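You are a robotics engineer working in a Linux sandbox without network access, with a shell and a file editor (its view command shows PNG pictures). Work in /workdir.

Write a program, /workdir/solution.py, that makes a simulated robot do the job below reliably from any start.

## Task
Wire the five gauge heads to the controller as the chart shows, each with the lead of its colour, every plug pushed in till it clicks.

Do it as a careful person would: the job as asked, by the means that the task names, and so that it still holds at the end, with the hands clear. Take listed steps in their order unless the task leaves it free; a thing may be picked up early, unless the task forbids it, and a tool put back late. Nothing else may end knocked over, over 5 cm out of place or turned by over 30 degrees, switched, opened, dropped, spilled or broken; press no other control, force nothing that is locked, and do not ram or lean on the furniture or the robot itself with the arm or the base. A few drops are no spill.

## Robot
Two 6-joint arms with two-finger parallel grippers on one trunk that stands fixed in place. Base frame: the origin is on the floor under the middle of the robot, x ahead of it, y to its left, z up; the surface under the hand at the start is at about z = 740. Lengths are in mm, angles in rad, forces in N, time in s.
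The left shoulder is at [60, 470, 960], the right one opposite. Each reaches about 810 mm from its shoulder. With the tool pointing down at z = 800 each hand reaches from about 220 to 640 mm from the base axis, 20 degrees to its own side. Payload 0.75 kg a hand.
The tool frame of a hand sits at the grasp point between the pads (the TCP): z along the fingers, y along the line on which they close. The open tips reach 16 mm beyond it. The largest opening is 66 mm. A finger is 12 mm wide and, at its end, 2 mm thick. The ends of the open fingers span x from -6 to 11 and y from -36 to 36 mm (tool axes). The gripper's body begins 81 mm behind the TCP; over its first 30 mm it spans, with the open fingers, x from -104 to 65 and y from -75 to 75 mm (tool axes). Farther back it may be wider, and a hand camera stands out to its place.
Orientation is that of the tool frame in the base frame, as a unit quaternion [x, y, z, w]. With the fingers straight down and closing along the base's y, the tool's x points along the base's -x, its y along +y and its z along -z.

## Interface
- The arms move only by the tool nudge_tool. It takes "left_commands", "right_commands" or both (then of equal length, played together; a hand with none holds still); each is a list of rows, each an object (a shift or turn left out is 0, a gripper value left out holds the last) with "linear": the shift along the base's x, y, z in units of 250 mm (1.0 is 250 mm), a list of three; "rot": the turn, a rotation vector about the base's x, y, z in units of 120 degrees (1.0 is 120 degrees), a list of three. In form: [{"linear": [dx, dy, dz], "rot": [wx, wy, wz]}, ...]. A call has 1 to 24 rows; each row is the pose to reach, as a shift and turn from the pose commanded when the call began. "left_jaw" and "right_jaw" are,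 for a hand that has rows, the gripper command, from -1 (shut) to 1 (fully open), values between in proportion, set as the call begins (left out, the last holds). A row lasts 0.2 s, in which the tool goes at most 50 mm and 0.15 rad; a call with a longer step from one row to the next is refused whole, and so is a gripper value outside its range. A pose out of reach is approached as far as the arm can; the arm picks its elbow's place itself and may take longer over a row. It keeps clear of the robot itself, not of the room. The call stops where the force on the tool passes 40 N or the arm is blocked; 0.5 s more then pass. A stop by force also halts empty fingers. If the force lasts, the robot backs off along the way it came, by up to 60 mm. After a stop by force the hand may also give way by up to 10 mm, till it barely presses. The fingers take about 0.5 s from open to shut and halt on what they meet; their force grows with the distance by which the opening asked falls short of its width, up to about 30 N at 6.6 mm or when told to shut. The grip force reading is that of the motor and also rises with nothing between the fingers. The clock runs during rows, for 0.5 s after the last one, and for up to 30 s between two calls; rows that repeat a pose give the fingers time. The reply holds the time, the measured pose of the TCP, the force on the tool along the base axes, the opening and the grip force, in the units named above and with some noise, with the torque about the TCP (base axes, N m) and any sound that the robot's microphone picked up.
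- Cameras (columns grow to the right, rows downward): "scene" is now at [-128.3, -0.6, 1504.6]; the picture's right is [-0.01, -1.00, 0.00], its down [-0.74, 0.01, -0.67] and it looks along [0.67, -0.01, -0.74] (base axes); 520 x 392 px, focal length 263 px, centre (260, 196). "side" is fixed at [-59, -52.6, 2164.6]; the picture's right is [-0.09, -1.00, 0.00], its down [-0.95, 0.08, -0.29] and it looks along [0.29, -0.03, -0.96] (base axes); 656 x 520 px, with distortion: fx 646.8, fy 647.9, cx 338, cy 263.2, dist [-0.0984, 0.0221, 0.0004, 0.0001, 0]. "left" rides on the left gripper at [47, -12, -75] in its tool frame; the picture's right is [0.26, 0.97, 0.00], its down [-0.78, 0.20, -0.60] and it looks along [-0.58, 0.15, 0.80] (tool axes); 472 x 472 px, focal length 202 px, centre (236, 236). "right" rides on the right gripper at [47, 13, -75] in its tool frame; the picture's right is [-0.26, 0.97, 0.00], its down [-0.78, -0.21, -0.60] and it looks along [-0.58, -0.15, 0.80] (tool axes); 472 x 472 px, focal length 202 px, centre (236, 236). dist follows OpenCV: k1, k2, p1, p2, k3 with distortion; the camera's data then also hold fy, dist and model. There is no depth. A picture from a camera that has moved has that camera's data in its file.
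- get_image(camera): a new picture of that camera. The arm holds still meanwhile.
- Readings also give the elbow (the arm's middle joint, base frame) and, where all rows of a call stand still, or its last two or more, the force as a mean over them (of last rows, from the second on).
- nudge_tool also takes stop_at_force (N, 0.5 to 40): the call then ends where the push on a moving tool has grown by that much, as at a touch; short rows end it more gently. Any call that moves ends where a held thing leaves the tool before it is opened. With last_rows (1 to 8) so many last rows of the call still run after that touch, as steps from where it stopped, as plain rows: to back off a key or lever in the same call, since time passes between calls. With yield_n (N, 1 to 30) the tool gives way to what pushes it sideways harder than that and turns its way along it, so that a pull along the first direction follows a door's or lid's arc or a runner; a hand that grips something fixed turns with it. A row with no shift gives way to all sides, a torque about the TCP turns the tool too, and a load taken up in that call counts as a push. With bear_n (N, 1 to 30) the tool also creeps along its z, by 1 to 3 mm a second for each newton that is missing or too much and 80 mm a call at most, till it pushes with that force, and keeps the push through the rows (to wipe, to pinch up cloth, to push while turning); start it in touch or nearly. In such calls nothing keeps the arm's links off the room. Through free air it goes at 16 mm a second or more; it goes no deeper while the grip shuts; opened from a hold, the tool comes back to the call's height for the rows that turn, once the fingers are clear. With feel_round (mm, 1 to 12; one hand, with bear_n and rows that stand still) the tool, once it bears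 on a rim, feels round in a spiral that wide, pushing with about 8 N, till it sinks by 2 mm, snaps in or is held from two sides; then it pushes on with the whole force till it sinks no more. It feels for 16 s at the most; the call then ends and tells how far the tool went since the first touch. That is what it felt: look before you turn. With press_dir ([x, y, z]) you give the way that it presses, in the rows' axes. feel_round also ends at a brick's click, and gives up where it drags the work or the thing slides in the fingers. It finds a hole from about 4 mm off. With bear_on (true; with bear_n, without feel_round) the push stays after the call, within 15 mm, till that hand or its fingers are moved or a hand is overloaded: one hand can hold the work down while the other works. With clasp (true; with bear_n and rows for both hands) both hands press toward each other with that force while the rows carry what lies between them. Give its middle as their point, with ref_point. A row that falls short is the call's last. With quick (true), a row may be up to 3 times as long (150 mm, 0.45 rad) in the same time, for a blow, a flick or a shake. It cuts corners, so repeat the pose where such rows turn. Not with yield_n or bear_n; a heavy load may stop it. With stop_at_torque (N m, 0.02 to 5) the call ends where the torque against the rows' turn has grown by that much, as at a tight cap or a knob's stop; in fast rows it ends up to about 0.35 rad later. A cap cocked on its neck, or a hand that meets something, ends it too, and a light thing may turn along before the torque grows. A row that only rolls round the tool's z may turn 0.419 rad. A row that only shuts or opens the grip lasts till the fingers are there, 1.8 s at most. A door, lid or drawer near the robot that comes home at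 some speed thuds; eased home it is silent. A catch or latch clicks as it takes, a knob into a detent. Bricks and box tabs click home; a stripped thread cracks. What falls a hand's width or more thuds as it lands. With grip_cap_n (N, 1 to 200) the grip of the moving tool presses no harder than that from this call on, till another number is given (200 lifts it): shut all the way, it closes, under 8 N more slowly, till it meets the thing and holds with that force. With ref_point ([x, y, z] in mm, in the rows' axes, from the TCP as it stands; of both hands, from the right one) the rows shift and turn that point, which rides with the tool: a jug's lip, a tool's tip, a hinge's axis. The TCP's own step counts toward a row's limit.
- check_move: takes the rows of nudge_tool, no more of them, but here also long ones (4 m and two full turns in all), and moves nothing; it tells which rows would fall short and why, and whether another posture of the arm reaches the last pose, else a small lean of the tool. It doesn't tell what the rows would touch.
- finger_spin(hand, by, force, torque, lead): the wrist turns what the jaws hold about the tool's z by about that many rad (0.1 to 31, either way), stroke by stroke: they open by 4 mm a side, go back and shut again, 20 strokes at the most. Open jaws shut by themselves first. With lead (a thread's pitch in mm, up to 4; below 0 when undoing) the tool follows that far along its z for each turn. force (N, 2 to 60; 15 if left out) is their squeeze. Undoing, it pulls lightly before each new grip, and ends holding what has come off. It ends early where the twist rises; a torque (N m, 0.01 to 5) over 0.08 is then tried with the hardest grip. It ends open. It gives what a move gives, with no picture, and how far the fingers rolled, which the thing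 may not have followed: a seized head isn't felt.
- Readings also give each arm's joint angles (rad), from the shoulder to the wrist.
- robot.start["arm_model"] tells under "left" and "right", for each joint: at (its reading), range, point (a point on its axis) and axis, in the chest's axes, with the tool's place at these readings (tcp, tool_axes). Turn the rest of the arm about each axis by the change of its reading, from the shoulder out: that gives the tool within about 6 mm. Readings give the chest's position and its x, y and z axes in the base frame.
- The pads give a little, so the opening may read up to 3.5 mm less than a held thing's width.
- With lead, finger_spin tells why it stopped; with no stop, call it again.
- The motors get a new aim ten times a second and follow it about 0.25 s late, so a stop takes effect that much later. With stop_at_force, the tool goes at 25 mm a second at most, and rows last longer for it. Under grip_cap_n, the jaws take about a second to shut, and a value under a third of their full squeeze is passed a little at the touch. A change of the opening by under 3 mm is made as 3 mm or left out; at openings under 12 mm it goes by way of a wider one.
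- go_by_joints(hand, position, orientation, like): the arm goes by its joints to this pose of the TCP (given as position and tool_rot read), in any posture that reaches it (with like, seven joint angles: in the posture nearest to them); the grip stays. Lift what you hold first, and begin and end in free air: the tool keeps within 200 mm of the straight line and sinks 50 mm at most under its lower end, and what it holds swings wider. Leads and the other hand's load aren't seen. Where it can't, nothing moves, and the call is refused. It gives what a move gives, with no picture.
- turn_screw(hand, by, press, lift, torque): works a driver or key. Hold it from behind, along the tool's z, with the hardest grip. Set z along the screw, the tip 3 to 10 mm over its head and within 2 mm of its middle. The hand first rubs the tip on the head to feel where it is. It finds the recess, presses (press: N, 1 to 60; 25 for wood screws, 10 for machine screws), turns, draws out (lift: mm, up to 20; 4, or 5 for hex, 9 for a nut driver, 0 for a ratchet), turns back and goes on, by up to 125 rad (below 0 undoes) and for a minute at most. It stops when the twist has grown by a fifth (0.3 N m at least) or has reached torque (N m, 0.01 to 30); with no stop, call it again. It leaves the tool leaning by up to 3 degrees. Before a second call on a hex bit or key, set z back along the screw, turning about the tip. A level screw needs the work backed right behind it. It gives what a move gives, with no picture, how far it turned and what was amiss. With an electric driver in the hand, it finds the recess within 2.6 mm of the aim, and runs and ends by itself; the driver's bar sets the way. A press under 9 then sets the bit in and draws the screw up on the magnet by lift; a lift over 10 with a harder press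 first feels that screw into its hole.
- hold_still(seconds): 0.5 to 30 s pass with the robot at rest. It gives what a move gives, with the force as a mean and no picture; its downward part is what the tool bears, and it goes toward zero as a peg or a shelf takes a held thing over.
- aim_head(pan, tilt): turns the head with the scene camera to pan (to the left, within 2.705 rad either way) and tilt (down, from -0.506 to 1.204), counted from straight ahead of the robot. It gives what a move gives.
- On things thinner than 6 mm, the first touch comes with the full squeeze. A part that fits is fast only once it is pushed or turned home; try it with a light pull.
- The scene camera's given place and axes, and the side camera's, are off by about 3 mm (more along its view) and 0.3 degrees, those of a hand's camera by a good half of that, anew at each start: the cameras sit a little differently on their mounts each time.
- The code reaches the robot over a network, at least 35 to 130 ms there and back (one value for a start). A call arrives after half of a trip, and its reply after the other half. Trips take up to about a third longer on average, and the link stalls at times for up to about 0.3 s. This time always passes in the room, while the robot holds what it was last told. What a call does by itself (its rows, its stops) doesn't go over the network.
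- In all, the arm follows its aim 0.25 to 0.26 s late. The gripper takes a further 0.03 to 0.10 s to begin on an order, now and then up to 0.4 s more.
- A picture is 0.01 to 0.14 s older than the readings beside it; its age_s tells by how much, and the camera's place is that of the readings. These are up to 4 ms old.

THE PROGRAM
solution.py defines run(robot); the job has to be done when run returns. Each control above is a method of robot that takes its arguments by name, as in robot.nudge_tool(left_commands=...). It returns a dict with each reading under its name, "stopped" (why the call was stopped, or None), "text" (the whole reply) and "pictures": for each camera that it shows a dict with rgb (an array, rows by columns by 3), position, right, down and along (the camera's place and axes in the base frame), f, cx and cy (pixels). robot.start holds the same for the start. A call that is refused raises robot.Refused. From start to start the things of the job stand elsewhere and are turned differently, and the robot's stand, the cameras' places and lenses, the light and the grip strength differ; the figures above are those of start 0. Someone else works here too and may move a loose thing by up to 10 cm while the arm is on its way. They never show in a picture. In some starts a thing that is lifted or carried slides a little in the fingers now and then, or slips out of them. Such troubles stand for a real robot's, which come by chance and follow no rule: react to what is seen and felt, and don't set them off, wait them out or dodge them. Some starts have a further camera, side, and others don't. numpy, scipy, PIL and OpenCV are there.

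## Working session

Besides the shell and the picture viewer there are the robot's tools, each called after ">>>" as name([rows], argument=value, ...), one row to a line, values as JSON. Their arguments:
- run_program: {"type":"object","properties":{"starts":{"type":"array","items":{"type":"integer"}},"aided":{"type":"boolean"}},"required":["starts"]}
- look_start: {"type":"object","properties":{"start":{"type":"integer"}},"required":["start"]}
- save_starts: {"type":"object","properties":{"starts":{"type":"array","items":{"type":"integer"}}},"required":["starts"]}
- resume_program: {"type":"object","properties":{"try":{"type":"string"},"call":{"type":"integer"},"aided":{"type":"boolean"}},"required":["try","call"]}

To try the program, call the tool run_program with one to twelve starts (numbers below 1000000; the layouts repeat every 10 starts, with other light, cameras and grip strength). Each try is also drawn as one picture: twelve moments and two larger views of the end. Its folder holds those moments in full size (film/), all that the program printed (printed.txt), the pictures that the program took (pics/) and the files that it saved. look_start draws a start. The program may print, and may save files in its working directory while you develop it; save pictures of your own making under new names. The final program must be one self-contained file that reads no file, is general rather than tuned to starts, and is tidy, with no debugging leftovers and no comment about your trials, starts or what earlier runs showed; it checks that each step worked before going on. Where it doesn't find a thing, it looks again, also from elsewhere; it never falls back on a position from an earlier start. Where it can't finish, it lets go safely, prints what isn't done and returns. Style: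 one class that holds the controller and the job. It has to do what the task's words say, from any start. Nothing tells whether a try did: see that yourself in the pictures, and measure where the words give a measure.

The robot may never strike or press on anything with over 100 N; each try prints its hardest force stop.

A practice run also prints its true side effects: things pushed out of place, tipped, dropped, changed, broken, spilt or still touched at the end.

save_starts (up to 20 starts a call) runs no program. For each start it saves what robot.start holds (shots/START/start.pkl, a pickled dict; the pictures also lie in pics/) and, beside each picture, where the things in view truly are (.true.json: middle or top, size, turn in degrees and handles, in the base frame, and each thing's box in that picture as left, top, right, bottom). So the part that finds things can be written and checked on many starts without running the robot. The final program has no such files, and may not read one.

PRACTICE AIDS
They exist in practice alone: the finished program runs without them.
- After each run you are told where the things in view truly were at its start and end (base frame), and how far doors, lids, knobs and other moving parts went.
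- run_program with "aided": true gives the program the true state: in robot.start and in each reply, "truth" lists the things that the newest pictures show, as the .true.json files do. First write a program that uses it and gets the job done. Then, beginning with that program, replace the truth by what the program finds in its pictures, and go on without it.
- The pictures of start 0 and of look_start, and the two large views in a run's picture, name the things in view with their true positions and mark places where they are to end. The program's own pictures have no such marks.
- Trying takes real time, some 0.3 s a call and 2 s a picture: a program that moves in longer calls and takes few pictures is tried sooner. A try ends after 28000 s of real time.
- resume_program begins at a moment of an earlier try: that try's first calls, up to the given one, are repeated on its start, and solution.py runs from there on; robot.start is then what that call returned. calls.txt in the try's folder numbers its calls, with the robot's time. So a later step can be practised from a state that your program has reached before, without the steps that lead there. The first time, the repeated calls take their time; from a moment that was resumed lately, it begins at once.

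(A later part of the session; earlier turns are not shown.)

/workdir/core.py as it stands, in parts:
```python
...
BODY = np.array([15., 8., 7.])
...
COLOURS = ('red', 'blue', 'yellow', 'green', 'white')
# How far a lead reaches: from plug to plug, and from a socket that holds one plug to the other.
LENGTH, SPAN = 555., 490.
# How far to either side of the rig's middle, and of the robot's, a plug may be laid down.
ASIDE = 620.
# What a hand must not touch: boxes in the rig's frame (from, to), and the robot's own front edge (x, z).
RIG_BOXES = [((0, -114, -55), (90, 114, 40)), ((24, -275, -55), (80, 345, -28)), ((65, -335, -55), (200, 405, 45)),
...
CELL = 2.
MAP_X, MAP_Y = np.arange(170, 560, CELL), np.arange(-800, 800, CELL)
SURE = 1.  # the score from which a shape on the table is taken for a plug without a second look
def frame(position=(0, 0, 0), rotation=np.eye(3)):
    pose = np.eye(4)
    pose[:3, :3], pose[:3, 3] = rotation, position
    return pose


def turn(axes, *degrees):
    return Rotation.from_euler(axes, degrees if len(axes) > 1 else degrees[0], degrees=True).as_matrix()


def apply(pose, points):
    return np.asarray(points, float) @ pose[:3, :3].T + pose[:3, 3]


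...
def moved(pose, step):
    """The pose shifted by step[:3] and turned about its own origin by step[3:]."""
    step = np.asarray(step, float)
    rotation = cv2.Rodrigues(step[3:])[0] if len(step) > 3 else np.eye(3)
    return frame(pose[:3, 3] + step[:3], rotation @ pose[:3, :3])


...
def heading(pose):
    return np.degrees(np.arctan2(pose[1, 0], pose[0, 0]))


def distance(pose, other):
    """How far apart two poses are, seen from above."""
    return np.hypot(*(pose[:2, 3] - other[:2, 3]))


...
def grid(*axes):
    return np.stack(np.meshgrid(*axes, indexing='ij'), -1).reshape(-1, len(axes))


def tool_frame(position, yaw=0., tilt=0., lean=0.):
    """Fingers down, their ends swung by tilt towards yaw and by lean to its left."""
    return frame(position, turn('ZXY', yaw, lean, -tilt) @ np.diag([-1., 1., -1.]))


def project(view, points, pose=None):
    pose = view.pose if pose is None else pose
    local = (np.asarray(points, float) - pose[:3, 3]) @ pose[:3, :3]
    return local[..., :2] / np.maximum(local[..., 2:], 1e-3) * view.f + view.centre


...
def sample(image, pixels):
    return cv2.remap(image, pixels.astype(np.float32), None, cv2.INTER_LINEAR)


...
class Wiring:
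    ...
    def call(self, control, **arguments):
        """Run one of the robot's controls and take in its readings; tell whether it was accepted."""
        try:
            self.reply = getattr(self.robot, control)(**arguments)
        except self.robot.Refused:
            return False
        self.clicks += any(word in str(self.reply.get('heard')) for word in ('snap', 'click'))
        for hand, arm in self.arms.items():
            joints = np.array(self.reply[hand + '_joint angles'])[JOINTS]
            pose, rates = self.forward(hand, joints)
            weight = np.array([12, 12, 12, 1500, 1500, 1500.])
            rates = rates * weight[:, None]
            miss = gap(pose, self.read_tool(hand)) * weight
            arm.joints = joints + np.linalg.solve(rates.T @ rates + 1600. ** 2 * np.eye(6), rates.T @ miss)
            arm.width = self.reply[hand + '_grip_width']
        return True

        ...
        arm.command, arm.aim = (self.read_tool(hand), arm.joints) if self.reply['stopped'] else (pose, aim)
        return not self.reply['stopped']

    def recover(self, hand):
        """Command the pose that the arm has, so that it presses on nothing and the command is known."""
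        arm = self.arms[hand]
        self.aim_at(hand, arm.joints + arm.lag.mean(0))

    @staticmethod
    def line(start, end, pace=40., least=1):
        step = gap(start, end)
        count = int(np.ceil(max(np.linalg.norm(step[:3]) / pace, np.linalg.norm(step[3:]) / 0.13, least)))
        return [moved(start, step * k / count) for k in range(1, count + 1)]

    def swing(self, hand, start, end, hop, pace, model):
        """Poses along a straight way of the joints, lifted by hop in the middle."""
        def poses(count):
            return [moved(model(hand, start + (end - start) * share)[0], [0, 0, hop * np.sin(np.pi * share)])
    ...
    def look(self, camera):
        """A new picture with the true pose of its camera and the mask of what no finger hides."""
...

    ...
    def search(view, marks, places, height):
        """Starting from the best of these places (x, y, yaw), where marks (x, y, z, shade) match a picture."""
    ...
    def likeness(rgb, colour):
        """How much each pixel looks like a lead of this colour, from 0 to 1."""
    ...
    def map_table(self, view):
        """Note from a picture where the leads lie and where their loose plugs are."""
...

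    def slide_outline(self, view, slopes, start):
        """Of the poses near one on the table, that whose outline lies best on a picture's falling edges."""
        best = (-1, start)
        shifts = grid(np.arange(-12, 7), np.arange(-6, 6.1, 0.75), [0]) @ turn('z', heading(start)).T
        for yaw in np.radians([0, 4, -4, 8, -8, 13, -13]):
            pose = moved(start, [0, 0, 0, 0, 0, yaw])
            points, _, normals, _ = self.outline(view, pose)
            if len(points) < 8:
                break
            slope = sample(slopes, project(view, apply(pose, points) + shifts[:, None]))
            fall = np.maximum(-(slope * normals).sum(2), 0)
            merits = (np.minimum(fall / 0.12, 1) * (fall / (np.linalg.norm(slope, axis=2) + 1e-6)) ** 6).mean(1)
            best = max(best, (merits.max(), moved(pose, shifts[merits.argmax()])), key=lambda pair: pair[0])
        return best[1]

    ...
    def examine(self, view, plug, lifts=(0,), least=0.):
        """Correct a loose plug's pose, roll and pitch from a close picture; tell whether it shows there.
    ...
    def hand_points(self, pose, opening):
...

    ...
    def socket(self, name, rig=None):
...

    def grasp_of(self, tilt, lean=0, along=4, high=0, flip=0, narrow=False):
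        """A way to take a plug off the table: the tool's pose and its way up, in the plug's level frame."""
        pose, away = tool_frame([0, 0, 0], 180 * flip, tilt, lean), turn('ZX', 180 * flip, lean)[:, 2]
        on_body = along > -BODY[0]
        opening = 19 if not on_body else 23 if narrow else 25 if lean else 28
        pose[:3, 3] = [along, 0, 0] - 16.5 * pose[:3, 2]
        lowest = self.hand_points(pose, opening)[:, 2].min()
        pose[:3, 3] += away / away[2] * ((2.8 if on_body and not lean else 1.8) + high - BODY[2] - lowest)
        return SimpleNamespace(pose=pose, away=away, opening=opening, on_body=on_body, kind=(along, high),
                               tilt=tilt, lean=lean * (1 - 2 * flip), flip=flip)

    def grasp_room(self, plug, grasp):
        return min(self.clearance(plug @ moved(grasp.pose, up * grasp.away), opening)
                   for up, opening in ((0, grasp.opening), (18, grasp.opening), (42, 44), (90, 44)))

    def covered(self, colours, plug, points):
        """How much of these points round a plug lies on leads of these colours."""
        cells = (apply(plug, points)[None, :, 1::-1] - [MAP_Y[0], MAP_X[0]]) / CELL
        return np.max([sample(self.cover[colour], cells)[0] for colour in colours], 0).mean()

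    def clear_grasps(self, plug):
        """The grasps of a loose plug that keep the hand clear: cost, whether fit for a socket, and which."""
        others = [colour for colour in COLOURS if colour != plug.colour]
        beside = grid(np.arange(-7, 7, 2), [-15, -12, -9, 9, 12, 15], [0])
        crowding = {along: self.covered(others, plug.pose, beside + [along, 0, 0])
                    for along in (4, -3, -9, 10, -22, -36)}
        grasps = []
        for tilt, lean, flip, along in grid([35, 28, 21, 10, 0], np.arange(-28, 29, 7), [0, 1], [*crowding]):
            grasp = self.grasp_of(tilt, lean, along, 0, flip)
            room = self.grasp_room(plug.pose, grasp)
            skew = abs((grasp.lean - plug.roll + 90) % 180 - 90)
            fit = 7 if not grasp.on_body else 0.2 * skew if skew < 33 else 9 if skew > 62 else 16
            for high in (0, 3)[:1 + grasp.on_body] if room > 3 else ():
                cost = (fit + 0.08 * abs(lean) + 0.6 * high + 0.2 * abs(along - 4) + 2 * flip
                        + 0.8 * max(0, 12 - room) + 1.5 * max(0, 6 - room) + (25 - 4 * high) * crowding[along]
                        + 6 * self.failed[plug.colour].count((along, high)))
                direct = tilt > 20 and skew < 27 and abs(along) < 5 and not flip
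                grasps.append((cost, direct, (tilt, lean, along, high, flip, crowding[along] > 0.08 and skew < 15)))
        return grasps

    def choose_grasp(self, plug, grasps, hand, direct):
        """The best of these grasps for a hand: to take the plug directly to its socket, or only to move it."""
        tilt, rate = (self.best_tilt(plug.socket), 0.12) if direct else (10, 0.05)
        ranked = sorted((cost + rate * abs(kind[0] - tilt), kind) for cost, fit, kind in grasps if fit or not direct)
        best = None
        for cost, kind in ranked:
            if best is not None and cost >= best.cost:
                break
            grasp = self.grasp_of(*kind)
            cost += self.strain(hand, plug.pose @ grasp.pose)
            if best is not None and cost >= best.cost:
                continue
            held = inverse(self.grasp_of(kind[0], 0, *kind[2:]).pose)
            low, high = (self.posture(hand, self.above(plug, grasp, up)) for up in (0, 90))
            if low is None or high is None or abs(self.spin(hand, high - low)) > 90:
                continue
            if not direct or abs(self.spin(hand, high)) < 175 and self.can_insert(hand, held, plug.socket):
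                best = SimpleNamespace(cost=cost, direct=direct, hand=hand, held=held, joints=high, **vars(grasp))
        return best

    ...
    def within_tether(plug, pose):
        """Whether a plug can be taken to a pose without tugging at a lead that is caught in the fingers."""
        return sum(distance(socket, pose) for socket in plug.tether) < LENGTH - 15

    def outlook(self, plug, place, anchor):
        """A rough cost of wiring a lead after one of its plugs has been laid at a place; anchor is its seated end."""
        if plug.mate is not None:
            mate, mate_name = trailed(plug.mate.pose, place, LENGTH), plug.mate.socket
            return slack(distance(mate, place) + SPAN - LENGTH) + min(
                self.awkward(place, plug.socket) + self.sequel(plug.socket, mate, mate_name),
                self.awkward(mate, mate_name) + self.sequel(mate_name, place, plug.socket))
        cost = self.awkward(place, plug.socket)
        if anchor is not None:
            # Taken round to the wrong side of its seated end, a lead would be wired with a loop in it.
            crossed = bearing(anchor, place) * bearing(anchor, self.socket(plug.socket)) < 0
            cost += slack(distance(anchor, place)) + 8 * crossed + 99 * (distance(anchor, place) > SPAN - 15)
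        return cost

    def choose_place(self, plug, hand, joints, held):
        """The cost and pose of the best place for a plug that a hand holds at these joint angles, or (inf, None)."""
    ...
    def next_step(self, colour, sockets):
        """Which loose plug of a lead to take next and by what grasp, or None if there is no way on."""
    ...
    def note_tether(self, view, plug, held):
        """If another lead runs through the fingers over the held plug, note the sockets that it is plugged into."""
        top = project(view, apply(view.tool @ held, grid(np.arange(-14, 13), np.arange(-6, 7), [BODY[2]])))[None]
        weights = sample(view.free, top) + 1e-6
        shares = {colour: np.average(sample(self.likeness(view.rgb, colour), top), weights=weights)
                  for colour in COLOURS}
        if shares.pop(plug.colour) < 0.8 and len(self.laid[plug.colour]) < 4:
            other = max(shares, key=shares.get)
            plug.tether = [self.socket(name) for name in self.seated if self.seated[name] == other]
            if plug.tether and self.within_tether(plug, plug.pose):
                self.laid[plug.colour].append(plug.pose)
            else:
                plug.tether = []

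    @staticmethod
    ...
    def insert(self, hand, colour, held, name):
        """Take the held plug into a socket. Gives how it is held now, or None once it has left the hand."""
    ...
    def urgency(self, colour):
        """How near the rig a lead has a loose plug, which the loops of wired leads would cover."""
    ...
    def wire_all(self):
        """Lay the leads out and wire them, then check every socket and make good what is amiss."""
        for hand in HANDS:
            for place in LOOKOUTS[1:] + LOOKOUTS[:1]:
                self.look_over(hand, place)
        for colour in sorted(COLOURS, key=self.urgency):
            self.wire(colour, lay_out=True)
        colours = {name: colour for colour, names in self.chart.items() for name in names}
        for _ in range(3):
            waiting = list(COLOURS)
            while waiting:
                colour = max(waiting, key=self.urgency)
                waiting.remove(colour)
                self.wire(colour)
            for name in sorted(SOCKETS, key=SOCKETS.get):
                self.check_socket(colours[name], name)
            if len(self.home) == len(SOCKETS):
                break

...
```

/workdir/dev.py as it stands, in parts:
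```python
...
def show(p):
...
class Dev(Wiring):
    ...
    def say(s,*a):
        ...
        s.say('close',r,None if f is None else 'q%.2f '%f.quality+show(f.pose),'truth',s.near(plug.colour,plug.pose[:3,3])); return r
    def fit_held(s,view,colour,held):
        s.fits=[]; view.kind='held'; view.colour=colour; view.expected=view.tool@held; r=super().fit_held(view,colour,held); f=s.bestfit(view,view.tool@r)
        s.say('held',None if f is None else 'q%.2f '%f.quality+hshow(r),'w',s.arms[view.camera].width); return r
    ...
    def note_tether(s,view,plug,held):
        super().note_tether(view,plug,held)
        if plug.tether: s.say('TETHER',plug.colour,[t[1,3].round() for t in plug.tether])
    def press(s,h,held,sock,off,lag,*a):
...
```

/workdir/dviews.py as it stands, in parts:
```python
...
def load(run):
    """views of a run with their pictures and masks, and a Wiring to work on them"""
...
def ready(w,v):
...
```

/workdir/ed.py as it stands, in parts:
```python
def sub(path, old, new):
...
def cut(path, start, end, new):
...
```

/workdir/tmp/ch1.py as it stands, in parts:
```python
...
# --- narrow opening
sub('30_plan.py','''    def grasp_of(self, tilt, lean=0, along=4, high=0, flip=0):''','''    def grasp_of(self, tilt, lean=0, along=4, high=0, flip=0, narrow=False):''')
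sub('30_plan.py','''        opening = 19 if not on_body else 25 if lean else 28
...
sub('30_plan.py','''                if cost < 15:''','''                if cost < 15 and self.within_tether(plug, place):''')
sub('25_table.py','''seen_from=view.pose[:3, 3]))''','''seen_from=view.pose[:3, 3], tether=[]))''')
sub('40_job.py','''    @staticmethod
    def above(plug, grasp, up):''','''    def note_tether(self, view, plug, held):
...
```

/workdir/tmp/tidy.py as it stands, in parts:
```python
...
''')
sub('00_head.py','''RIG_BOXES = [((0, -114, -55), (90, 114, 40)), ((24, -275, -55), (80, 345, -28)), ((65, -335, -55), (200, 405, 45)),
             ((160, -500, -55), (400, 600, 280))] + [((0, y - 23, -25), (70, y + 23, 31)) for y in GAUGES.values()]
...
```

View /workdir/tmp/a.png

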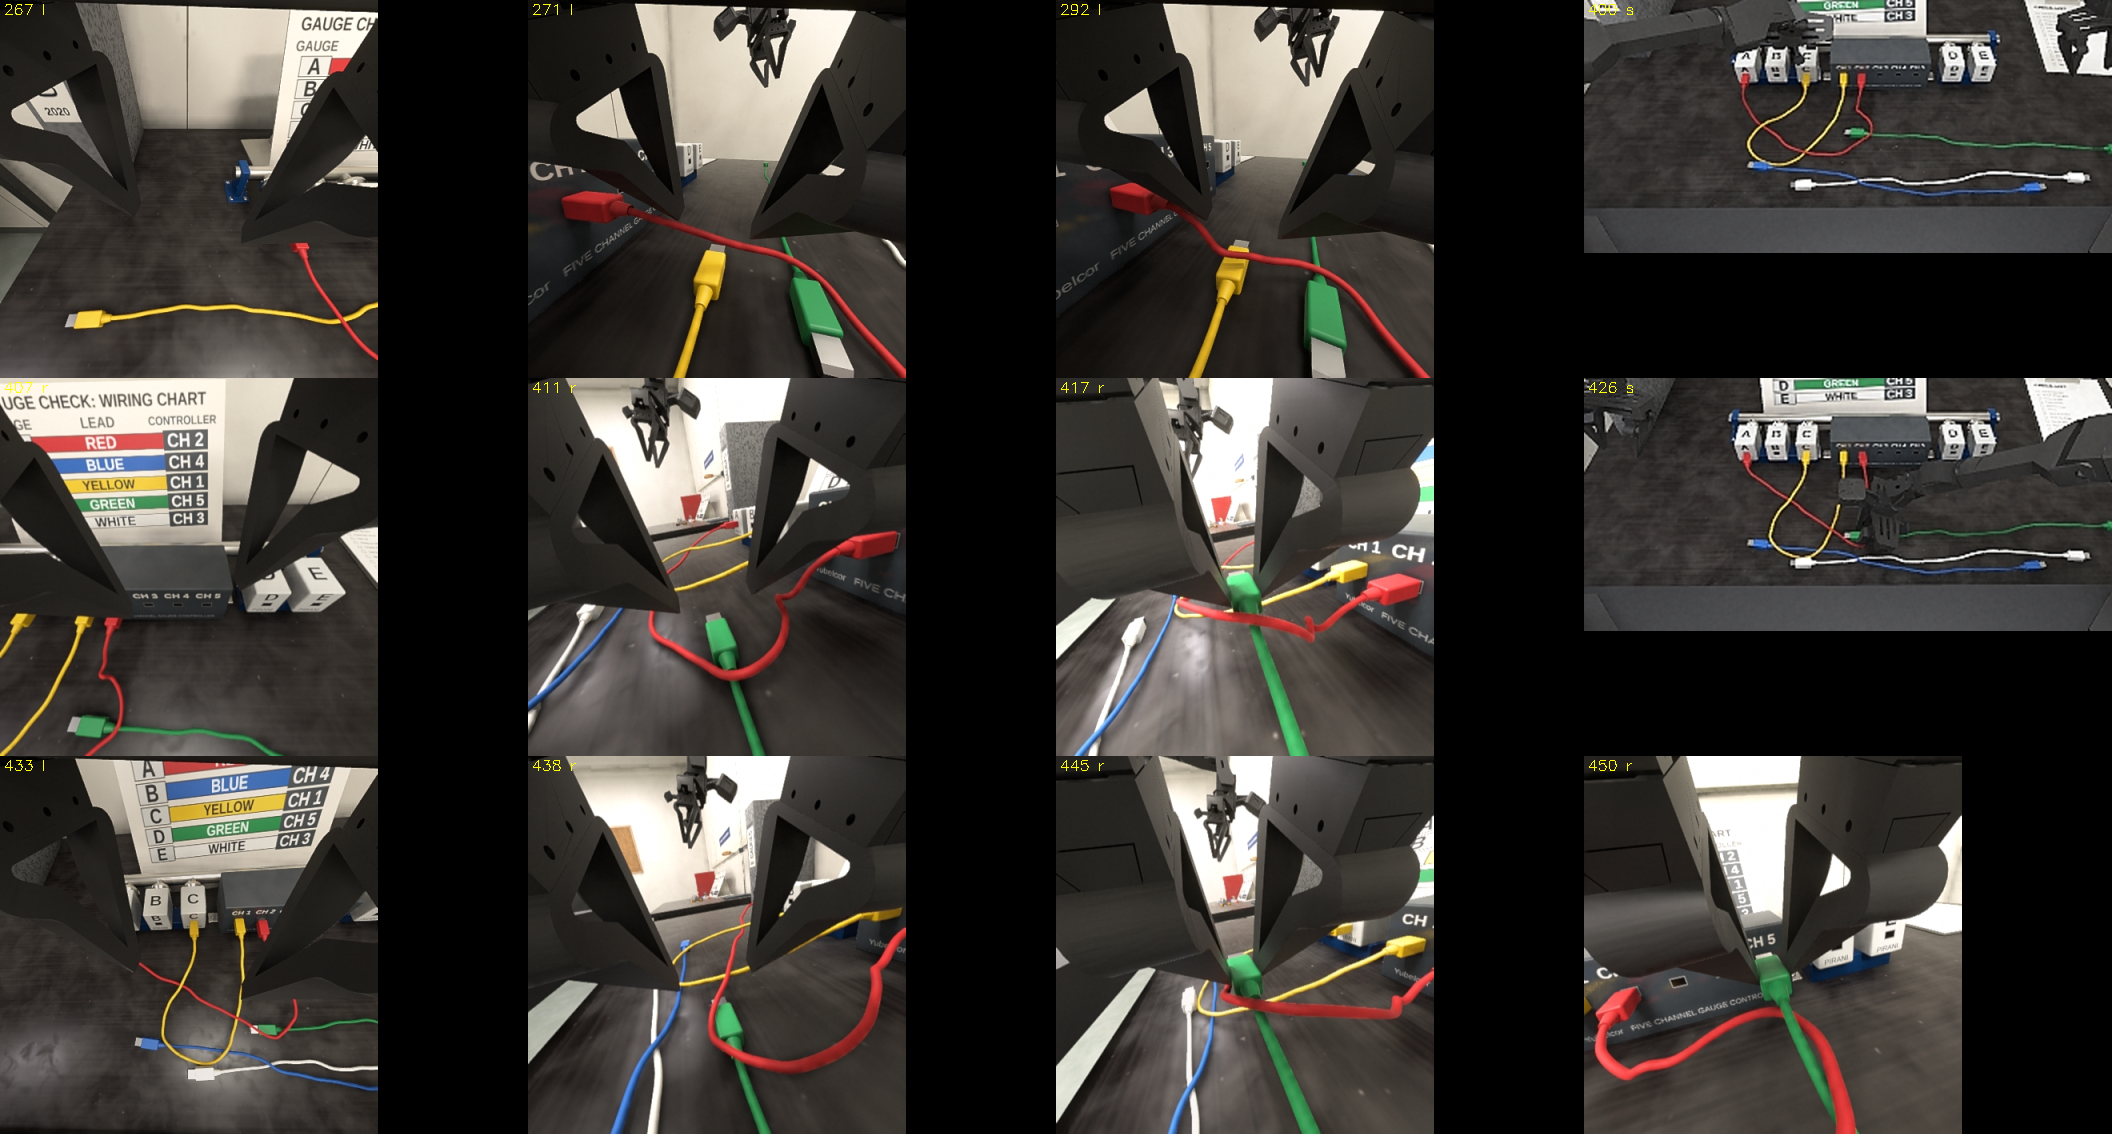

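```bash
cd /workdir
for s in 130 131 132 133 134 135 136 137 138 139; do echo "== $s"; grep -e PLAN -e CLICKED -e LAID runs/024_start$s/log.txt | sed -E 's/^\[([0-9]+) [^]]*\] //; s/CLICKED.*/*/; s/PLAN ([a-z])[a-z]* ([A-Z0-9]+) \(([^ ]*) r([-0-9]+)\) ([lr])[a-z]* ([dm])[a-z]* tilt ([0-9]+) lean ([-0-9]+) along ([-0-9]+) high ([0-9]) flip ([01]).*cost ([0-9.]+)/\1\2(\3)\6\12/; s/LAID ([a-z])[a-z]* \[ *([-0-9]+)\. +([-0-9]+)\..*/>(\2,\3)/' | uniq | tr '\n' ' ' | cut -c1-900; echo; done
```

```text
== 130
bB(228,130,93)db2 wE(293,-252,-89)mw2 >(300,-460) wE(302,-461,-90)dw2 rA(355,41,100)mr2 >(320,220) rA(322,219,92)dr2 gD(462,-289,-85)mg2 >(280,-620) gCH5(433,-98,77)dg2 yC(220,-219,-143)my2 >(360,100) yC(359,106,85)dy2 * yCH1(524,-392,-67)my2 yCH1(527,-389,-63)my2 yCH1(531,-387,-61)my2 yCH1(530,-387,-61)my2 PLAN yellow None gCH5(433,-98,77)dg2 * gD(276,-627,-115)dg2 * rA(322,219,92)dr2 * rCH2(404,-272,-78)dr2 * wE(297,-455,-72)dw2 * wCH3(297,81,88)dw2 * bB(227,130,94)db2 * bCH4(259,-307,-97)db2 * yCH1(479,-321,-70)my2 * 

== 131
bB(307,97,76)db2 wE(307,-205,-88)mw2 >(360,-440) wE(358,-442,-82)dw2 rA(351,117,102)mr2 >(340,240) rA(341,243,93)dr2 gD(356,-280,-97)mg2 >(400,-620) gCH5(413,-72,96)dg2 yC(446,125,99)my2 >(280,480) yCH1(454,-38,-71)dy2 * yC(282,474,96)dy2 * gCH5(413,-72,96)dg2 * gD(400,-617,-81)dg2 * rA(342,243,93)dr2 * rCH2(397,-221,-80)dr2 * bB(287,98,99)db2 bCH4(327,-448,-73)mb2 >(280,-460) bB(287,81,111)db2 * bCH4(282,-264,-90)db2 * wE(355,-440,-63)dw2 * wCH3(267,93,101)dw2 * 

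== 132
bB(207,179,93)db2 wCH3(290,143,90)dw2 rA(343,140,91)dr2 gD(369,-288,-84)mg2 >(400,-620) gCH5(306,-80,101)dg2 yC(432,159,95)my2 >(360,500) yCH1(447,-37,-82)dy2 * yC(360,489,89)dy2 * gCH5(306,-80,101)dg2 * gD(403,-622,-89)dg2 * rA(297,-103,95)mr2 rA(297,-97,98)mr2 >(340,140) rA(340,138,87)dr2 * rCH2(314,-225,-94)dr2 * wCH3(284,141,91)dw2 * wE(290,-429,-79)dw2 * bB(207,179,93)db2 * bCH4(244,-247,-97)db2 * 

== 133
bB(246,86,95)db2 wCH3(406,213,85)mw2 >(280,180) wE(287,-351,-100)dw2 gD(395,-360,-82)mg2 >(340,-440) gD(341,-441,-90)dg2 yC(458,108,85)dy2 rA(493,-5,85)mr2 rA(503,-3,83)mr2 rA(500,-1,85)mr2 >(400,200) rA(398,198,91)dr2 yC(457,107,86)dy2 * yCH1(417,-437,-96)dy2 * rA(400,191,91)dr2 * rCH2(438,-316,-73)dr2 * gD(342,-441,-90)dg2 * gCH5(334,119,103)dg2 * wE(288,-355,-83)dw2 * wCH3(277,52,90)dw2 * bB(247,86,94)db2 * bCH4(267,-346,-88)db2 * 

== 134
wE(269,-234,-93)mw2 >(300,-440) wE(299,-447,-91)dw2 bB(285,147,81)db2 rA(345,300,89)dr2 yC(397,148,95)my2 >(380,500) yCH1(406,-45,-90)dy2 gD(478,-237,-83)mg2 >(420,-620) gCH5(443,-71,89)dg2 * gD(420,-597,-76)dg2 * yCH1(406,-45,-90)dy2 * yC(380,496,90)dy2 * rA(333,285,67)dr2 * rCH2(308,-207,-100)dr2 * wE(300,-447,-92)dw2 * wCH3(250,111,96)dw2 * bB(281,153,88)db2 * bCH4(267,-269,-100)db2 * 

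== 135
bB(269,184,93)db2 wE(274,-265,-118)mw2 >(300,-500) wCH3(342,47,87)dw2 rA(363,173,92)dr2 gD(403,-251,-91)mg2 >(420,-620) gCH5(431,-69,91)dg2 yC(472,319,93)my2 >(300,540) yCH1(464,21,-74)dy2 * yC(304,478,92)dy2 * gCH5(431,-69,91)dg2 * gD(422,-618,-89)dg2 * rA(363,173,92)dr2 * rCH2(294,-220,-94)dr2 * wE(301,-492,-92)dw2 * wCH3(303,86,105)dw2 * bB(262,185,84)db2 * bCH4(267,-260,-93)db2 * 

== 136
bB(217,222,89)db2 wE(207,-264,-79)mw2 >(280,-440) wE(282,-437,-88)dw2 rA(333,388,90)mr2 >(340,500) rCH2(340,-45,-91)dr2 yC(432,175,96)my2 >(340,560) yCH1(451,27,-72)dy2 gD(403,-281,-93)mg2 >(280,-560) gCH5(392,-31,64)dg2 * gD(283,-541,-97)dg2 * yC(391,416,85)my2 >(280,600) yCH1(375,61,-84)dy2 * yC(281,516,92)dy2 * rA(352,429,70)dr2 * rCH2(343,-99,-79)dr2 * wE(281,-437,-90)dw2 * wCH3(250,130,94)dw2 * bB(217,222,89)db2 * bCH4(246,-204,-97)db2 * 

== 137
bB(354,300,80)db2 wE(318,-278,-91)dw2 rA(303,136,105)dr2 gD(403,-282,-94)mg2 >(280,-620) gCH5(421,-96,75)dg2 yC(387,131,93)my2 >(280,360) yCH1(462,-150,-73)dy2 * yC(271,388,112)dy2 * gCH5(419,-94,80)dg2 * gD(273,-634,-99)dg2 * rA(301,137,86)dr2 * rCH2(340,-274,-84)dr2 * wE(348,-198,-134)dw2 * wCH3(272,114,101)dw2 * bB(353,298,78)db2 * bCH4(262,-245,-120)db2 * 

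== 138
wE(293,-320,-95)mw2 >(280,-440) wE(277,-445,-93)dw2 bB(303,195,85)db2 gD(356,-218,-95)mg2 >(340,-600) gCH5(373,-50,86)dg2 yC(418,323,90)my2 >(420,520) yCH1(429,-25,-91)dy2 rA(469,210,83)dr2 * rCH2(354,-235,-99)dr2 * yCH1(429,-26,-91)dy2 yCH1(436,-19,-87)dy2 yCH1(417,-17,-90)dy2 * yC(420,499,83)dy2 * gCH5(387,-5,86)dg2 >(320,0) gCH5(323,-7,89)dg2 * gD(352,-564,-85)dg2 * bB(302,196,83)db2 * bCH4(248,-249,-92)db2 * wE(278,-446,-94)dw2 * wCH3(261,111,91)dw2 * rA(434,174,34)mr2 rCH2(479,-31,43)mr2 rA(434,174,35)mr2 >(420,280) rA(420,260,67)mr2 rCH2(489,-33,29)mr2 rA(411,254,74)mr2 >(360,240) rA(360,242,89)dr2 * rCH2(488,-36,31)mr2 rCH2(490,-35,33)mr2 rCH2(490,-35,31)mr2 rCH2(487,-35,32)mr2 >(320,-180) rCH2(329,-167,-88)dr2 * bB(462,145,-37)db2 * 

== 139
bB(203,321,91)mb2 bB(234,322,82)mb2 >(360,502) bCH4(235,-31,-104)db2 wE(285,-124,-82)dw2 rCH2(335,-113,-89)dr2 gD(367,-199,-88)mg2 >(380,-517) gCH5(375,28,94)dg2 yC(447,379,95)my2 >(280,582) yCH1(444,64,-73)dy2 * yC(282,574,96)dy2 * gCH5(375,28,94)dg2 * gD(383,-506,-83)dg2 * rCH2(334,-113,-89)dr2 * rA(337,459,91)dr2 * wE(284,-124,-83)dw2 * wCH3(251,254,102)dw2 * bCH4(275,-19,-144)db2 >(360,-118) bCH4(360,-119,-73)db2 >(280,-137) bB(348,403,89)db2 * bCH4(290,-140,-86)db2 >(360,-118) bCH4(360,-121,-68)db2 * 
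```

```bash
cd /workdir && cat > t42.py <<'E'
import glob,re,collections
st=collections.defaultdict(list)
for f in sorted(glob.glob('runs/*/log.txt')):
    run=int(f.split('/')[1][:3])
    if run<11: continue
    cur=None
    for l in open(f):
        m=re.search(r'PLAN (\w+) (\w+) \((.*?) r(-?\d+)\) (\w+) (\w+) tilt (\d+) lean (-?\d+) along (-?\d+) high (\d) flip (\d)',l)
        if m: cur=m.groups(); roll=int(cur[3]); continue
        m=re.search(r'close True q\S+ \[.*?\] \[\s*(\S+)\s+(\S+)\s+(\S+?)\s*\]',l)
        if m: roll=float(m.group(3))
        m=re.search(r'grip (\w+) 0 -> (\S+)',l)
        if m and cur:
            wd=float(m.group(2)); along=int(cur[8]); ok=11.5<wd<18.5 if along>-15 else 1.2<wd<11.5
            flat=abs((roll+90)%180-90)<12
            st[('body' if along>-15 else 'cable',abs(int(cur[7])),'flat' if flat else 'rolled','flip' if cur[10]=='1' else '')].append(ok); cur=None
for k in sorted(st): print(k,sum(st[k]),'/',len(st[k]))
E
python t42.py; ls runs | cut -c1-3 | uniq -c | tr '\n' ' '
```

```text
('body', 0, 'flat', '') 219 / 221
('body', 0, 'flat', 'flip') 3 / 3
('body', 0, 'rolled', '') 4 / 4
('body', 7, 'flat', '') 30 / 31
('body', 14, 'flat', '') 23 / 23
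('body', 21, 'flat', '') 12 / 12
('body', 21, 'flat', 'flip') 1 / 1
('body', 28, 'flat', '') 2 / 4
('body', 28, 'flat', 'flip') 0 / 4
('cable', 28, 'flat', '') 1 / 5
      1 002       1 003       2 004       2 005       1 006       1 007       1 008       1 009       1 010       3 011       4 012      10 013      10 014       1 015       1 016      10 017       1 018       1 020       1 021       1 022       1 023      10 024 
```

```bash
cd /workdir && cat t36.py dviews.py e12.py; cat ed.py
```

```text
from tools import *
from core import *
import time,sys
np.set_printoptions(precision=2,suppress=True,linewidth=200)
class R: pass
RY=[-110,-58,-60,-160,-58,-58,-12,-111,-58,42]
chart = {'red': ('A', 'CH2'), 'blue': ('B', 'CH4'), 'yellow': ('C', 'CH1'), 'green': ('D', 'CH5'), 'white': ('E', 'CH3')}
def P(p): return f"({p[0,3]:.0f},{p[1,3]:.0f},{heading(p):.0f})"
for s in map(int,sys.argv[1:]):
    r=R(); r.start=pickle.load(open(f'shots/{s}/start.pkl','rb')); w=Wiring(r); w.rig=frame([516,RY[s],795])
    T={}
    for c in('side','scene','left','right'):
        t=json.load(open(f'shots/{s}/pics/000_{c}.true.json')); t=t if isinstance(t,list) else t.get('things',t.get('truth'))
        for a in t:
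            if 'plug' in a['name']: T[a['name'].split()[0],tuple(a['centre'])]=a['yaw']
    if s==0:
        for h in HANDS: print([int(w.posture(h,w.lookout(h,p),.1) is not None) for p in LOOKOUTS+SPARE_LOOKOUTS])
    w.loose=[SimpleNamespace(colour=k,pose=frame([c[0],c[1],747],turn('z',y+90))@frame([-2.6,0,0]),roll=0,pitch=0,fresh=True,score=1.2,tether=[]) for (k,c),y in T.items()]
    w.look_over=lambda *a:None
    for col in COLOURS:
        out=f'L{s} {col[0]}:'; t=time.time()
        for k in range(6):
            empty=[n for n in chart[col] if n not in w.seated]
            if not empty: break
            st=w.next_step(col,empty)
            if st is None: out+=' NONE'; break
            p,g=st; out+=f" | {P(p.pose)} {g.hand[0]} t{g.tilt} l{g.lean} a{g.kind[0]}{'F' if g.flip else ''} c{g.cost:.0f}"
            if g.direct:
                w.seated[p.socket]=col; w.forget([p]); out+=f' >{p.socket}'
                if p.mate: out+=' d%.0f'%distance(p.mate.pose,w.socket(p.socket)); p.mate.pose=trailed(p.mate.pose,w.socket(p.socket),SPAN)
            else:
                c,pl=w.choose_place(p,g.hand,g.joints,g.held); out+=f' MOVE{P(pl)} {c:.1f}'; p.pose=pl; w.laid[col].append(pl)
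                if p.mate: p.mate.pose=trailed(p.mate.pose,pl,LENGTH)
        print(out,'%.0fs'%(time.time()-t),flush=True)
from tools import *
from core import *
import core
def load(run):
    """views of a run with their pictures and masks, and a Wiring to work on them"""
    D=pickle.load(open(f'runs/{run}/dump.pkl','rb'))
    class R: pass
    r=R(); r.start=pickle.load(open('shots/0/start.pkl','rb')); w=Wiring(r); w.arms=D['arms']; w.errors=D['errors']; w.rig=D['rig']
    FS=[f for f in sorted(glob.glob(f'runs/{run}/pics/*.png'),key=lambda f:int(os.path.basename(f).split('_')[0])) if '/000_' not in f]
    FS=FS[-len(D['views']):] if len(FS)>=len(D['views']) else FS
    for v,f in zip(D['views'],FS): v.file=f; v.run=run
    return w,[v for v in D['views'] if hasattr(v,'file')]
def ready(w,v):
    v.rgb=np.ascontiguousarray(cv2.imread(v.file)[...,::-1]); w.errors=v.errors; w.rig=v.rig; w.seated=v.seated
    v.free=np.ones(v.rgb.shape[:2],np.uint8)
    if v.camera in HANDS:
        v.fingers={s:w.finger_mask(v,s*(v.width/2+.3)) for s in(1,-1)}; v.free-=cv2.dilate(v.fingers[1]|v.fingers[-1],np.ones((5,5)))
    return v
def tplugs(v,col=None):
    return [(t['name'].split()[0],frame(np.array(t['centre'],float),turn('z',t['yaw']+90))@frame([-2.6,0,0]),t) for t in v.truth or [] if 'plug' in t['name'] and (col is None or t['name'].startswith(col))]
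CHART={'red': ('A', 'CH2'), 'blue': ('B', 'CH4'), 'yellow': ('C', 'CH1'), 'green': ('D', 'CH5'), 'white': ('E', 'CH3')}
def run(robot):
    t=robot.start['clock']; n=120 if t>900 else 128 if t>780 else 127
    w=Dev(SimpleNamespace(start=pickle.load(open(f'/workdir/shots/{n}/start.pkl','rb')))); w.trace=[]; w.robot=robot; w.reply=robot.start
    w.chart=CHART; w.wait()
    colours={name:c for c in CHART for name in CHART[c]}
    try:
        w.seated=dict(colours) if n!=127 else {k:colours[k] for k in ('A','C','CH1','CH2','D','CH5')}; w.home=set(w.seated)
        if n==120: w.home.discard('CH1')
        w.learn_rig()
        if n==127:
            for h in HANDS:
                for p in LOOKOUTS[1::-1]: w.look_over(h,p)
            w.wire('white')
        for name in sorted(w.seated,key=SOCKETS.get): w.check_socket(colours[name],name)
        for h in HANDS: w.let_go(h)
    except Exception: w.say(traceback.format_exc()); print('ERR')
    w.say('END',w.seated); print(len(w.seated),len(w.home)); w.save()
def sub(path, old, new):
    path='src/'+path if not path.startswith(('src/','dev')) else path
    t=open(path).read(); assert t.count(old)==1,(path,old[:60],t.count(old)); open(path,'w').write(t.replace(old,new))
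def cut(path, start, end, new):
    path='src/'+path if not path.startswith(('src/','dev')) else path
    t=open(path).read(); a=t.index(start); b=t.index(end,a) if end else len(t); open(path,'w').write(t[:a]+new+t[b:])
```

```bash
cd /workdir && cp -r src tmp/src_024 && cat > tmp/p1.py <<'E'
import sys; sys.path.insert(0,'/workdir')
from ed import *
sub('00_head.py',"""# How far a lead reaches: from plug to plug, and from a socket that holds one plug to the other.
LENGTH, SPAN = 555., 490.
""","""# How far a lead reaches: from plug to plug, and from a socket that holds one plug to the other.
LENGTH, SPAN = 555., 490.
# The way from one plug of a wired lead round a point to the other: where its loop lies, and where it is taut.
LOOP, TAUT = 400., 455.
""")
# tracing
sub('25_table.py',"""    def slide_outline(self""","""    def covered(self, colours, pose, points):
        \"\"\"How much of these points round a pose lies on leads of these colours.\"\"\"
        cells = (apply(pose, points)[None, :, 1::-1] - [MAP_Y[0], MAP_X[0]]) / CELL
        return np.max([sample(self.cover[colour], cells)[0] for colour in colours], 0).mean()

    def follow_lead(self, plug):
        \"\"\"Poses along the lead behind a loose plug, in that plug's frame, by their distance along it.\"\"\"
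        def shown(spot):
            return self.covered([plug.colour], plug.pose @ spot, grid(np.arange(-6, 13, 2), [-1, 0, 1], [0]))

        spots = {-22: frame([-22, 0, 0])}
        for along in range(-42, -200, -20):
            spots[along] = max((spots[along + 20] @ frame(rotation=turn('z', bend)) @ frame([-20, 0, 0])
                                for bend in range(-40, 41, 5)), key=shown)
        return {along: spot for along, spot in spots.items() if shown(spot) > 0.3}

    def centre_on_lead(self, view, plug, spot):
        \"\"\"Shift a plug's pose to bring a spot onto its lead in a close picture; tell whether the lead shows there.\"\"\"
        spot, asides = plug.pose @ spot, np.arange(-15, 16)
        points = apply(spot, grid(np.arange(-6, 7), asides, [-3.5])).reshape(-1, len(asides), 3)
        shares = gaussian_filter1d(sample(self.likeness(view.rgb, plug.colour), project(view, points)).mean(0), 1.5)
        plug.pose, plug.examined = moved(plug.pose, asides[shares.argmax()] * spot[:3, 1]), True
        return shares.max() > 0.4

    def slide_outline(self""")
cut('30_plan.py',"    def grasp_of(self","    def grasp_room",'''    def grasp_of(self, tilt, lean=0, along=4, high=0, flip=0, narrow=False, spot=None):
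        """A way to take a plug off the table: the tool's pose and its way up, in the plug's level frame.

        The fingers close on its body so far along it, or else on its lead at a spot.
        """
        on_body = spot is None
        spot = frame([along, 0, 0]) if on_body else spot
        pose, away = tool_frame([0, 0, 0], 180 * flip, tilt, lean), turn('ZX', 180 * flip, lean)[:, 2]
        opening = 19 if not on_body else 23 if narrow else 25 if lean else 28
        pose[:3, 3] = -16.5 * pose[:3, 2]
        lowest = self.hand_points(pose, opening)[:, 2].min()
        pose[:3, 3] += away / away[2] * ((1 if not on_body else 1.8 if lean else 2.8) + high - BODY[2] - lowest)
        return SimpleNamespace(pose=spot @ pose, away=spot[:3, :3] @ away, opening=opening, on_body=on_body, spot=spot,
                               kind=(along, high), tilt=tilt, lean=lean * (1 - 2 * flip), flip=flip)

''')
cut('30_plan.py',"    def covered(self","    def choose_grasp",'''    def clear_grasps(self, plug):
        """The grasps of a loose plug that keep the hand clear: cost, whether fit for a socket, and which."""
        others = [colour for colour in COLOURS if colour != plug.colour]
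        beside = grid(np.arange(-7, 7, 2), [-15, -12, -9, 9, 12, 15], [0])
        spots, grasps = self.follow_lead(plug), []
        for along in (4, -3, -9, 10, *spots):
            spot = spots.get(along)
            crowding = self.covered(others, plug.pose @ self.grasp_of(0, along=along, spot=spot).spot, beside)
            leans = np.arange(-28, 29, 7) if spot is None else [-7, 0, 7]
            for tilt, lean, flip in grid([35, 28, 21, 10, 0], leans, [0, 1]):
                grasp = self.grasp_of(tilt, lean, along, 0, flip, spot=spot)
                room = self.grasp_room(plug.pose, grasp)
                skew = abs((grasp.lean - plug.roll + 90) % 180 - 90)
                if grasp.on_body:
                    fit = (0.2 * skew if skew < 25 else 9 if skew > 62 else 16) + 0.2 * abs(along - 4)
                else:
                    fit = 12 + 0.3 * abs(lean) - 0.02 * along
                for high in (0, 3)[:1 + grasp.on_body] if room > 3 else ():
                    cost = (fit + 0.08 * abs(lean) + 0.6 * high + 2 * flip + (25 - 4 * high) * crowding
                            + 0.8 * max(0, 12 - room) + 1.5 * max(0, 6 - room)
                            + 6 * self.failed[plug.colour].count((along, high)))
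                    direct = tilt > 20 and skew < 25 and abs(along) < 5 and not flip
                    grasps.append((cost, direct, (tilt, lean, along, high, flip, crowding > 0.08 and skew < 15, spot)))
        return grasps

''')
cut('30_plan.py',"    @staticmethod\n    def within_tether","    def outlook",'''    def way_round(self, names, pose):
        """The length of lead from the plugs in these sockets to a pose."""
        return sum(distance(self.socket(name) @ frame([-42, 0, 0]), pose) for name in names)

    def within_tether(self, plug, pose):
        """Whether a plug can be taken to a pose without tugging at a lead that is caught in the fingers."""
        return self.way_round(plug.tether, pose) <= max(TAUT, self.way_round(plug.tether, plug.pose))

    def traps(self, colour):
        """Whether a lead, once wired, would lie over another's loose plug and hold it back from its socket."""
        ends = self.chart[colour]
        return any(self.way_round(ends, plug.pose) < LOOP
                   and all(self.way_round(ends, self.socket(name)) > TAUT for name in self.chart[plug.colour])
                   for plug in self.loose if plug.score > SURE)

''')
sub('40_job.py',"""            plug.tether = [self.socket(name) for name in self.seated if self.seated[name] == other]
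            if plug.tether and self.within_tether(plug, plug.pose):
                self.laid[plug.colour].append(plug.pose)
            else:
                plug.tether = []
""","""            ends = [name for name in self.seated if self.seated[name] == other]
            if ends and self.way_round(ends, plug.pose) < SPAN:
                plug.tether = ends
                self.laid[plug.colour].append(plug.pose)
""")
sub('40_job.py',"""            return False
        return (self.examine(self.look(hand), plug)""","""            return False
        if not grasp.on_body:
            return self.centre_on_lead(self.look(hand), plug, grasp.spot)
        return (self.examine(self.look(hand), plug)""")
sub('40_job.py',"colour = max(waiting, key=self.urgency)","colour = max(waiting, key=lambda colour: (not self.traps(colour), self.urgency(colour)))")
sub('dev.py',"[t[1,3].round() for t in plug.tether]","plug.tether")
sub('dev.py',"    def fit_held(s,","""    def centre_on_lead(s,view,plug,spot):
        b=plug.pose@spot; view.kind='lead'; view.expected=b; r=super().centre_on_lead(view,plug,spot); s.say('close',r,'lead',show(b),'shift',(plug.pose@spot-b)[:2,3]); return r
    def fit_held(s,""")
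E
python tmp/p1.py && python build.py dev.py && awk 'length>120' core.py; cat > t43.py <<'E'
import sys
from dviews import *
# t43.py RUN n colour sockets.. : replan from the survey pictures up to n, draw the trace
w,V=load(sys.argv[1]); n=int(sys.argv[2]); col=sys.argv[3]; w.chart=CHART
S=[v for v in V if getattr(v,'kind','')=='survey' and v.n<=n][-8:]
for v in S:
    for p in w.loose: p.fresh=False
    if v is S[-1] or v.n>n-5: pass
    w.map_table(ready(w,v))
for p in w.loose: p.fresh=p.fresh or p.colour==col and p.score>1
w.look_over=lambda *a:None
import time; t=time.time()
empty=[k for k in CHART[col] if k not in w.seated]
for k in range(3):
    st=w.next_step(col,empty)
    if st is None: print(None); break
    p,g=st; print(p.pose[:2,3].round(),round(heading(p.pose)),g.hand,g.direct,'t',g.tilt,'l',g.lean,g.kind,'flip',g.flip,'cost %.1f'%g.cost,(p.pose@g.spot)[:2,3].round(),'room %.1f'%w.grasp_room(p.pose,g),'%.1fs'%(time.time()-t))
    c,pl=w.choose_place(p,g.hand,g.joints,g.held); print('   place',pl[:2,3],round(heading(pl)),round(c,1)) if pl is not None else None
    w.failed[col].append(g.kind)
v=S[-1]; im=cv2.resize(cv2.imread(v.file),None,fx=2,fy=2)
for a,sp in w.follow_lead(p).items():
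    q=project(v,(p.pose@sp)[:3,3]-[0,0,2])*2+.5; cv2.circle(im,tuple(q.round().astype(int).tolist()),4,(255,0,255),1)
cv2.imwrite(f'tmp/tr_{n}.png',im[::-1,::-1])
E
python t43.py 024_start130 239 yellow; python t43.py 024_start130 291 yellow; python t43.py 024_start138 979 red; python t43.py 024_start130 195 yellow
```

```text
Traceback (most recent call last):
  File "/workdir/t43.py", line 4, in <module>
    w,V=load(sys.argv[1]); n=int(sys.argv[2]); col=sys.argv[3]; w.chart=CHART
                                                                        ^^^^^
NameError: name 'CHART' is not defined
Traceback (most recent call last):
  File "/workdir/t43.py", line 4, in <module>
    w,V=load(sys.argv[1]); n=int(sys.argv[2]); col=sys.argv[3]; w.chart=CHART
                                                                        ^^^^^
NameError: name 'CHART' is not defined
Traceback (most recent call last):
  File "/workdir/t43.py", line 4, in <module>
    w,V=load(sys.argv[1]); n=int(sys.argv[2]); col=sys.argv[3]; w.chart=CHART
                                                                        ^^^^^
NameError: name 'CHART' is not defined
Traceback (most recent call last):
  File "/workdir/t43.py", line 4, in <module>
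    w,V=load(sys.argv[1]); n=int(sys.argv[2]); col=sys.argv[3]; w.chart=CHART
                                                                        ^^^^^
NameError: name 'CHART' is not defined
```

```bash
cd /workdir && sed -i "s/; w.chart=CHART/; w.chart=CHART={'red': ('A', 'CH2'), 'blue': ('B', 'CH4'), 'yellow': ('C', 'CH1'), 'green': ('D', 'CH5'), 'white': ('E', 'CH3')}/" t43.py; python t43.py 024_start130 239 yellow; python t43.py 024_start130 291 yellow; python t43.py 024_start138 979 red; python t43.py 024_start130 195 yellow; python - <<'E'
import cv2,numpy as np
cv2.imwrite('/workdir/tmp/a.png',np.hstack([cv2.imread(f'/workdir/tmp/tr_{n}.png')[250:] for n in (239,979)]))
E
```

```text
[ 524. -392.] -67 right False t 10 l 21 (10, 0) flip 1 cost 10.4 [ 528. -401.] room 10.3 0.9s
   place [ 420. -400.] -90 1.6
[ 524. -392.] -67 right False t 21 l 21 (4, 0) flip 1 cost 11.6 [ 526. -396.] room 8.0 1.8s
   place [ 420. -400.] -90 1.6
[ 524. -392.] -67 right False t 21 l 21 (-3, 0) flip 1 cost 12.1 [ 523. -390.] room 9.2 2.8s
   place [ 420. -400.] -90 1.6
[359. 106.] 85 right True t 35 l 0 (4, 0) flip 0 cost 0.0 [360. 110.] room 49.8 0.6s
   place [ 320. -360.] 85 6.2
[359. 106.] 85 right True t 35 l 0 (-3, 0) flip 0 cost 1.4 [359. 103.] room 51.3 1.4s
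   place [ 320. -360.] 85 6.2
[359. 106.] 85 right True t 35 l 0 (4, 3) flip 0 cost 1.8 [360. 110.] room 50.6 2.2s
   place [ 320. -360.] 85 6.2
[488. -36.] 31 right False t 10 l 0 (-102, 0) flip 0 cost 14.3 [ 409. -100.] room 30.6 1.2s
   place [ 360. -180.] -90 4.8
[488. -36.] 31 right False t 10 l 0 (-122, 0) flip 0 cost 14.4 [ 393. -111.] room 48.2 2.5s
   place [ 360. -180.] -90 4.8
[488. -36.] 31 right False t 35 l 0 (-42, 0) flip 0 cost 16.1 [453. -59.] room 9.5 3.8s
   place [ 360. -180.] -90 4.8
[359. 106.] 85 left False t 10 l 0 (4, 0) flip 0 cost 0.0 [360. 110.] room 83.9 4.6s
   place [400. 440.] 75 2.0
[359. 106.] 85 left False t 10 l 0 (10, 0) flip 0 cost 1.2 [360. 116.] room 83.4 9.2s
   place [400. 440.] 75 2.0
[359. 106.] 85 left False t 10 l 0 (-3, 0) flip 0 cost 1.4 [359. 103.] room 84.6 13.6s
   place [400. 440.] 75 2.0
```

View /workdir/tmp/a.png

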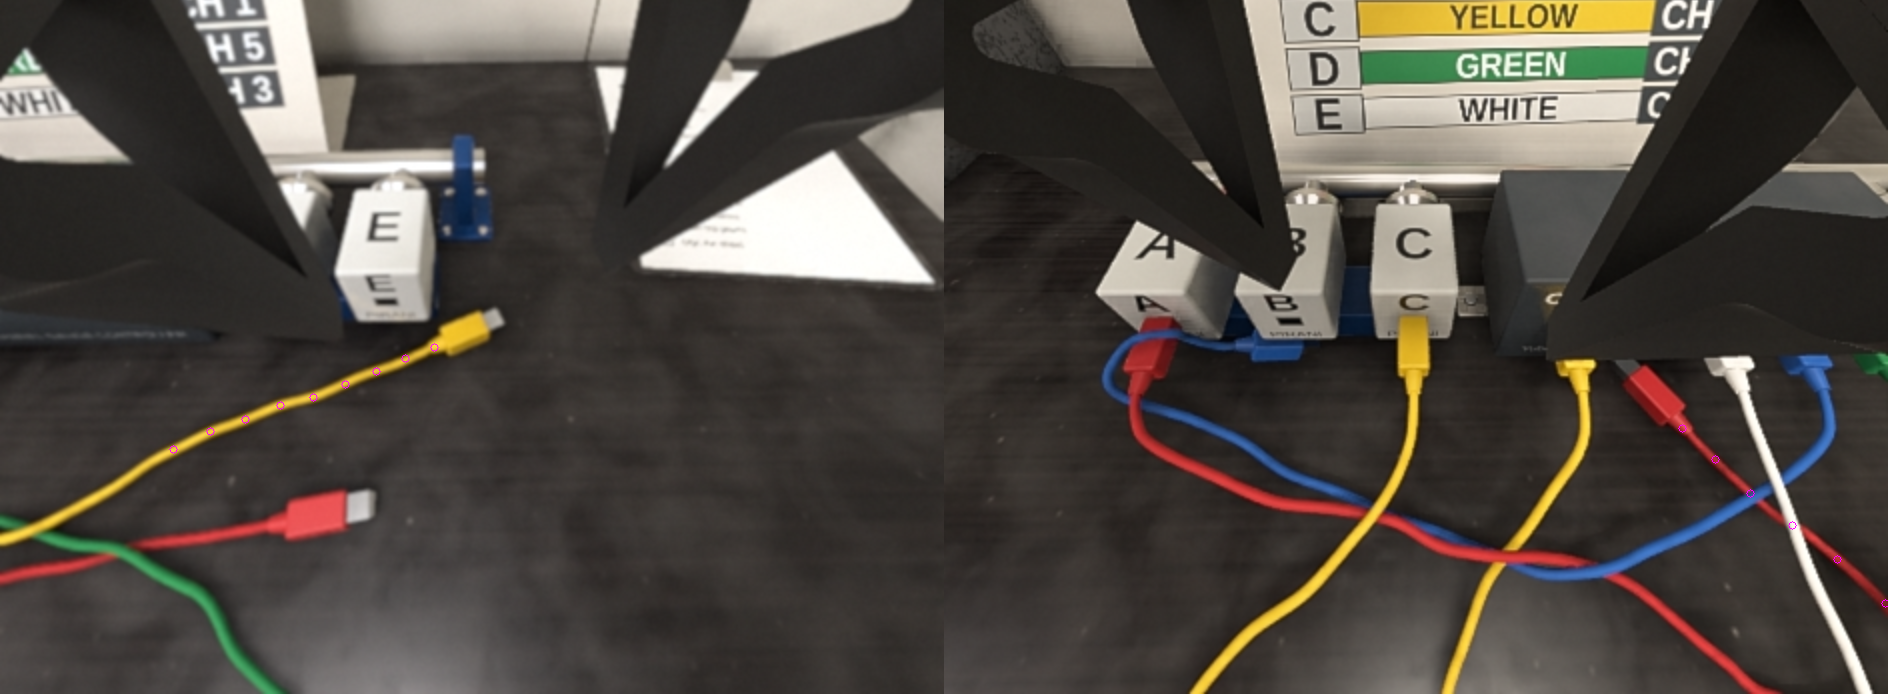

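>>> save_starts(starts=[130,138])

```text
shots/130: start.pkl, pics/000_scene.true.json, pics/000_right.true.json, pics/000_left.true.json, pics/000_side.true.json
shots/138: start.pkl, pics/000_scene.true.json, pics/000_right.true.json, pics/000_left.true.json, pics/000_side.true.json
```

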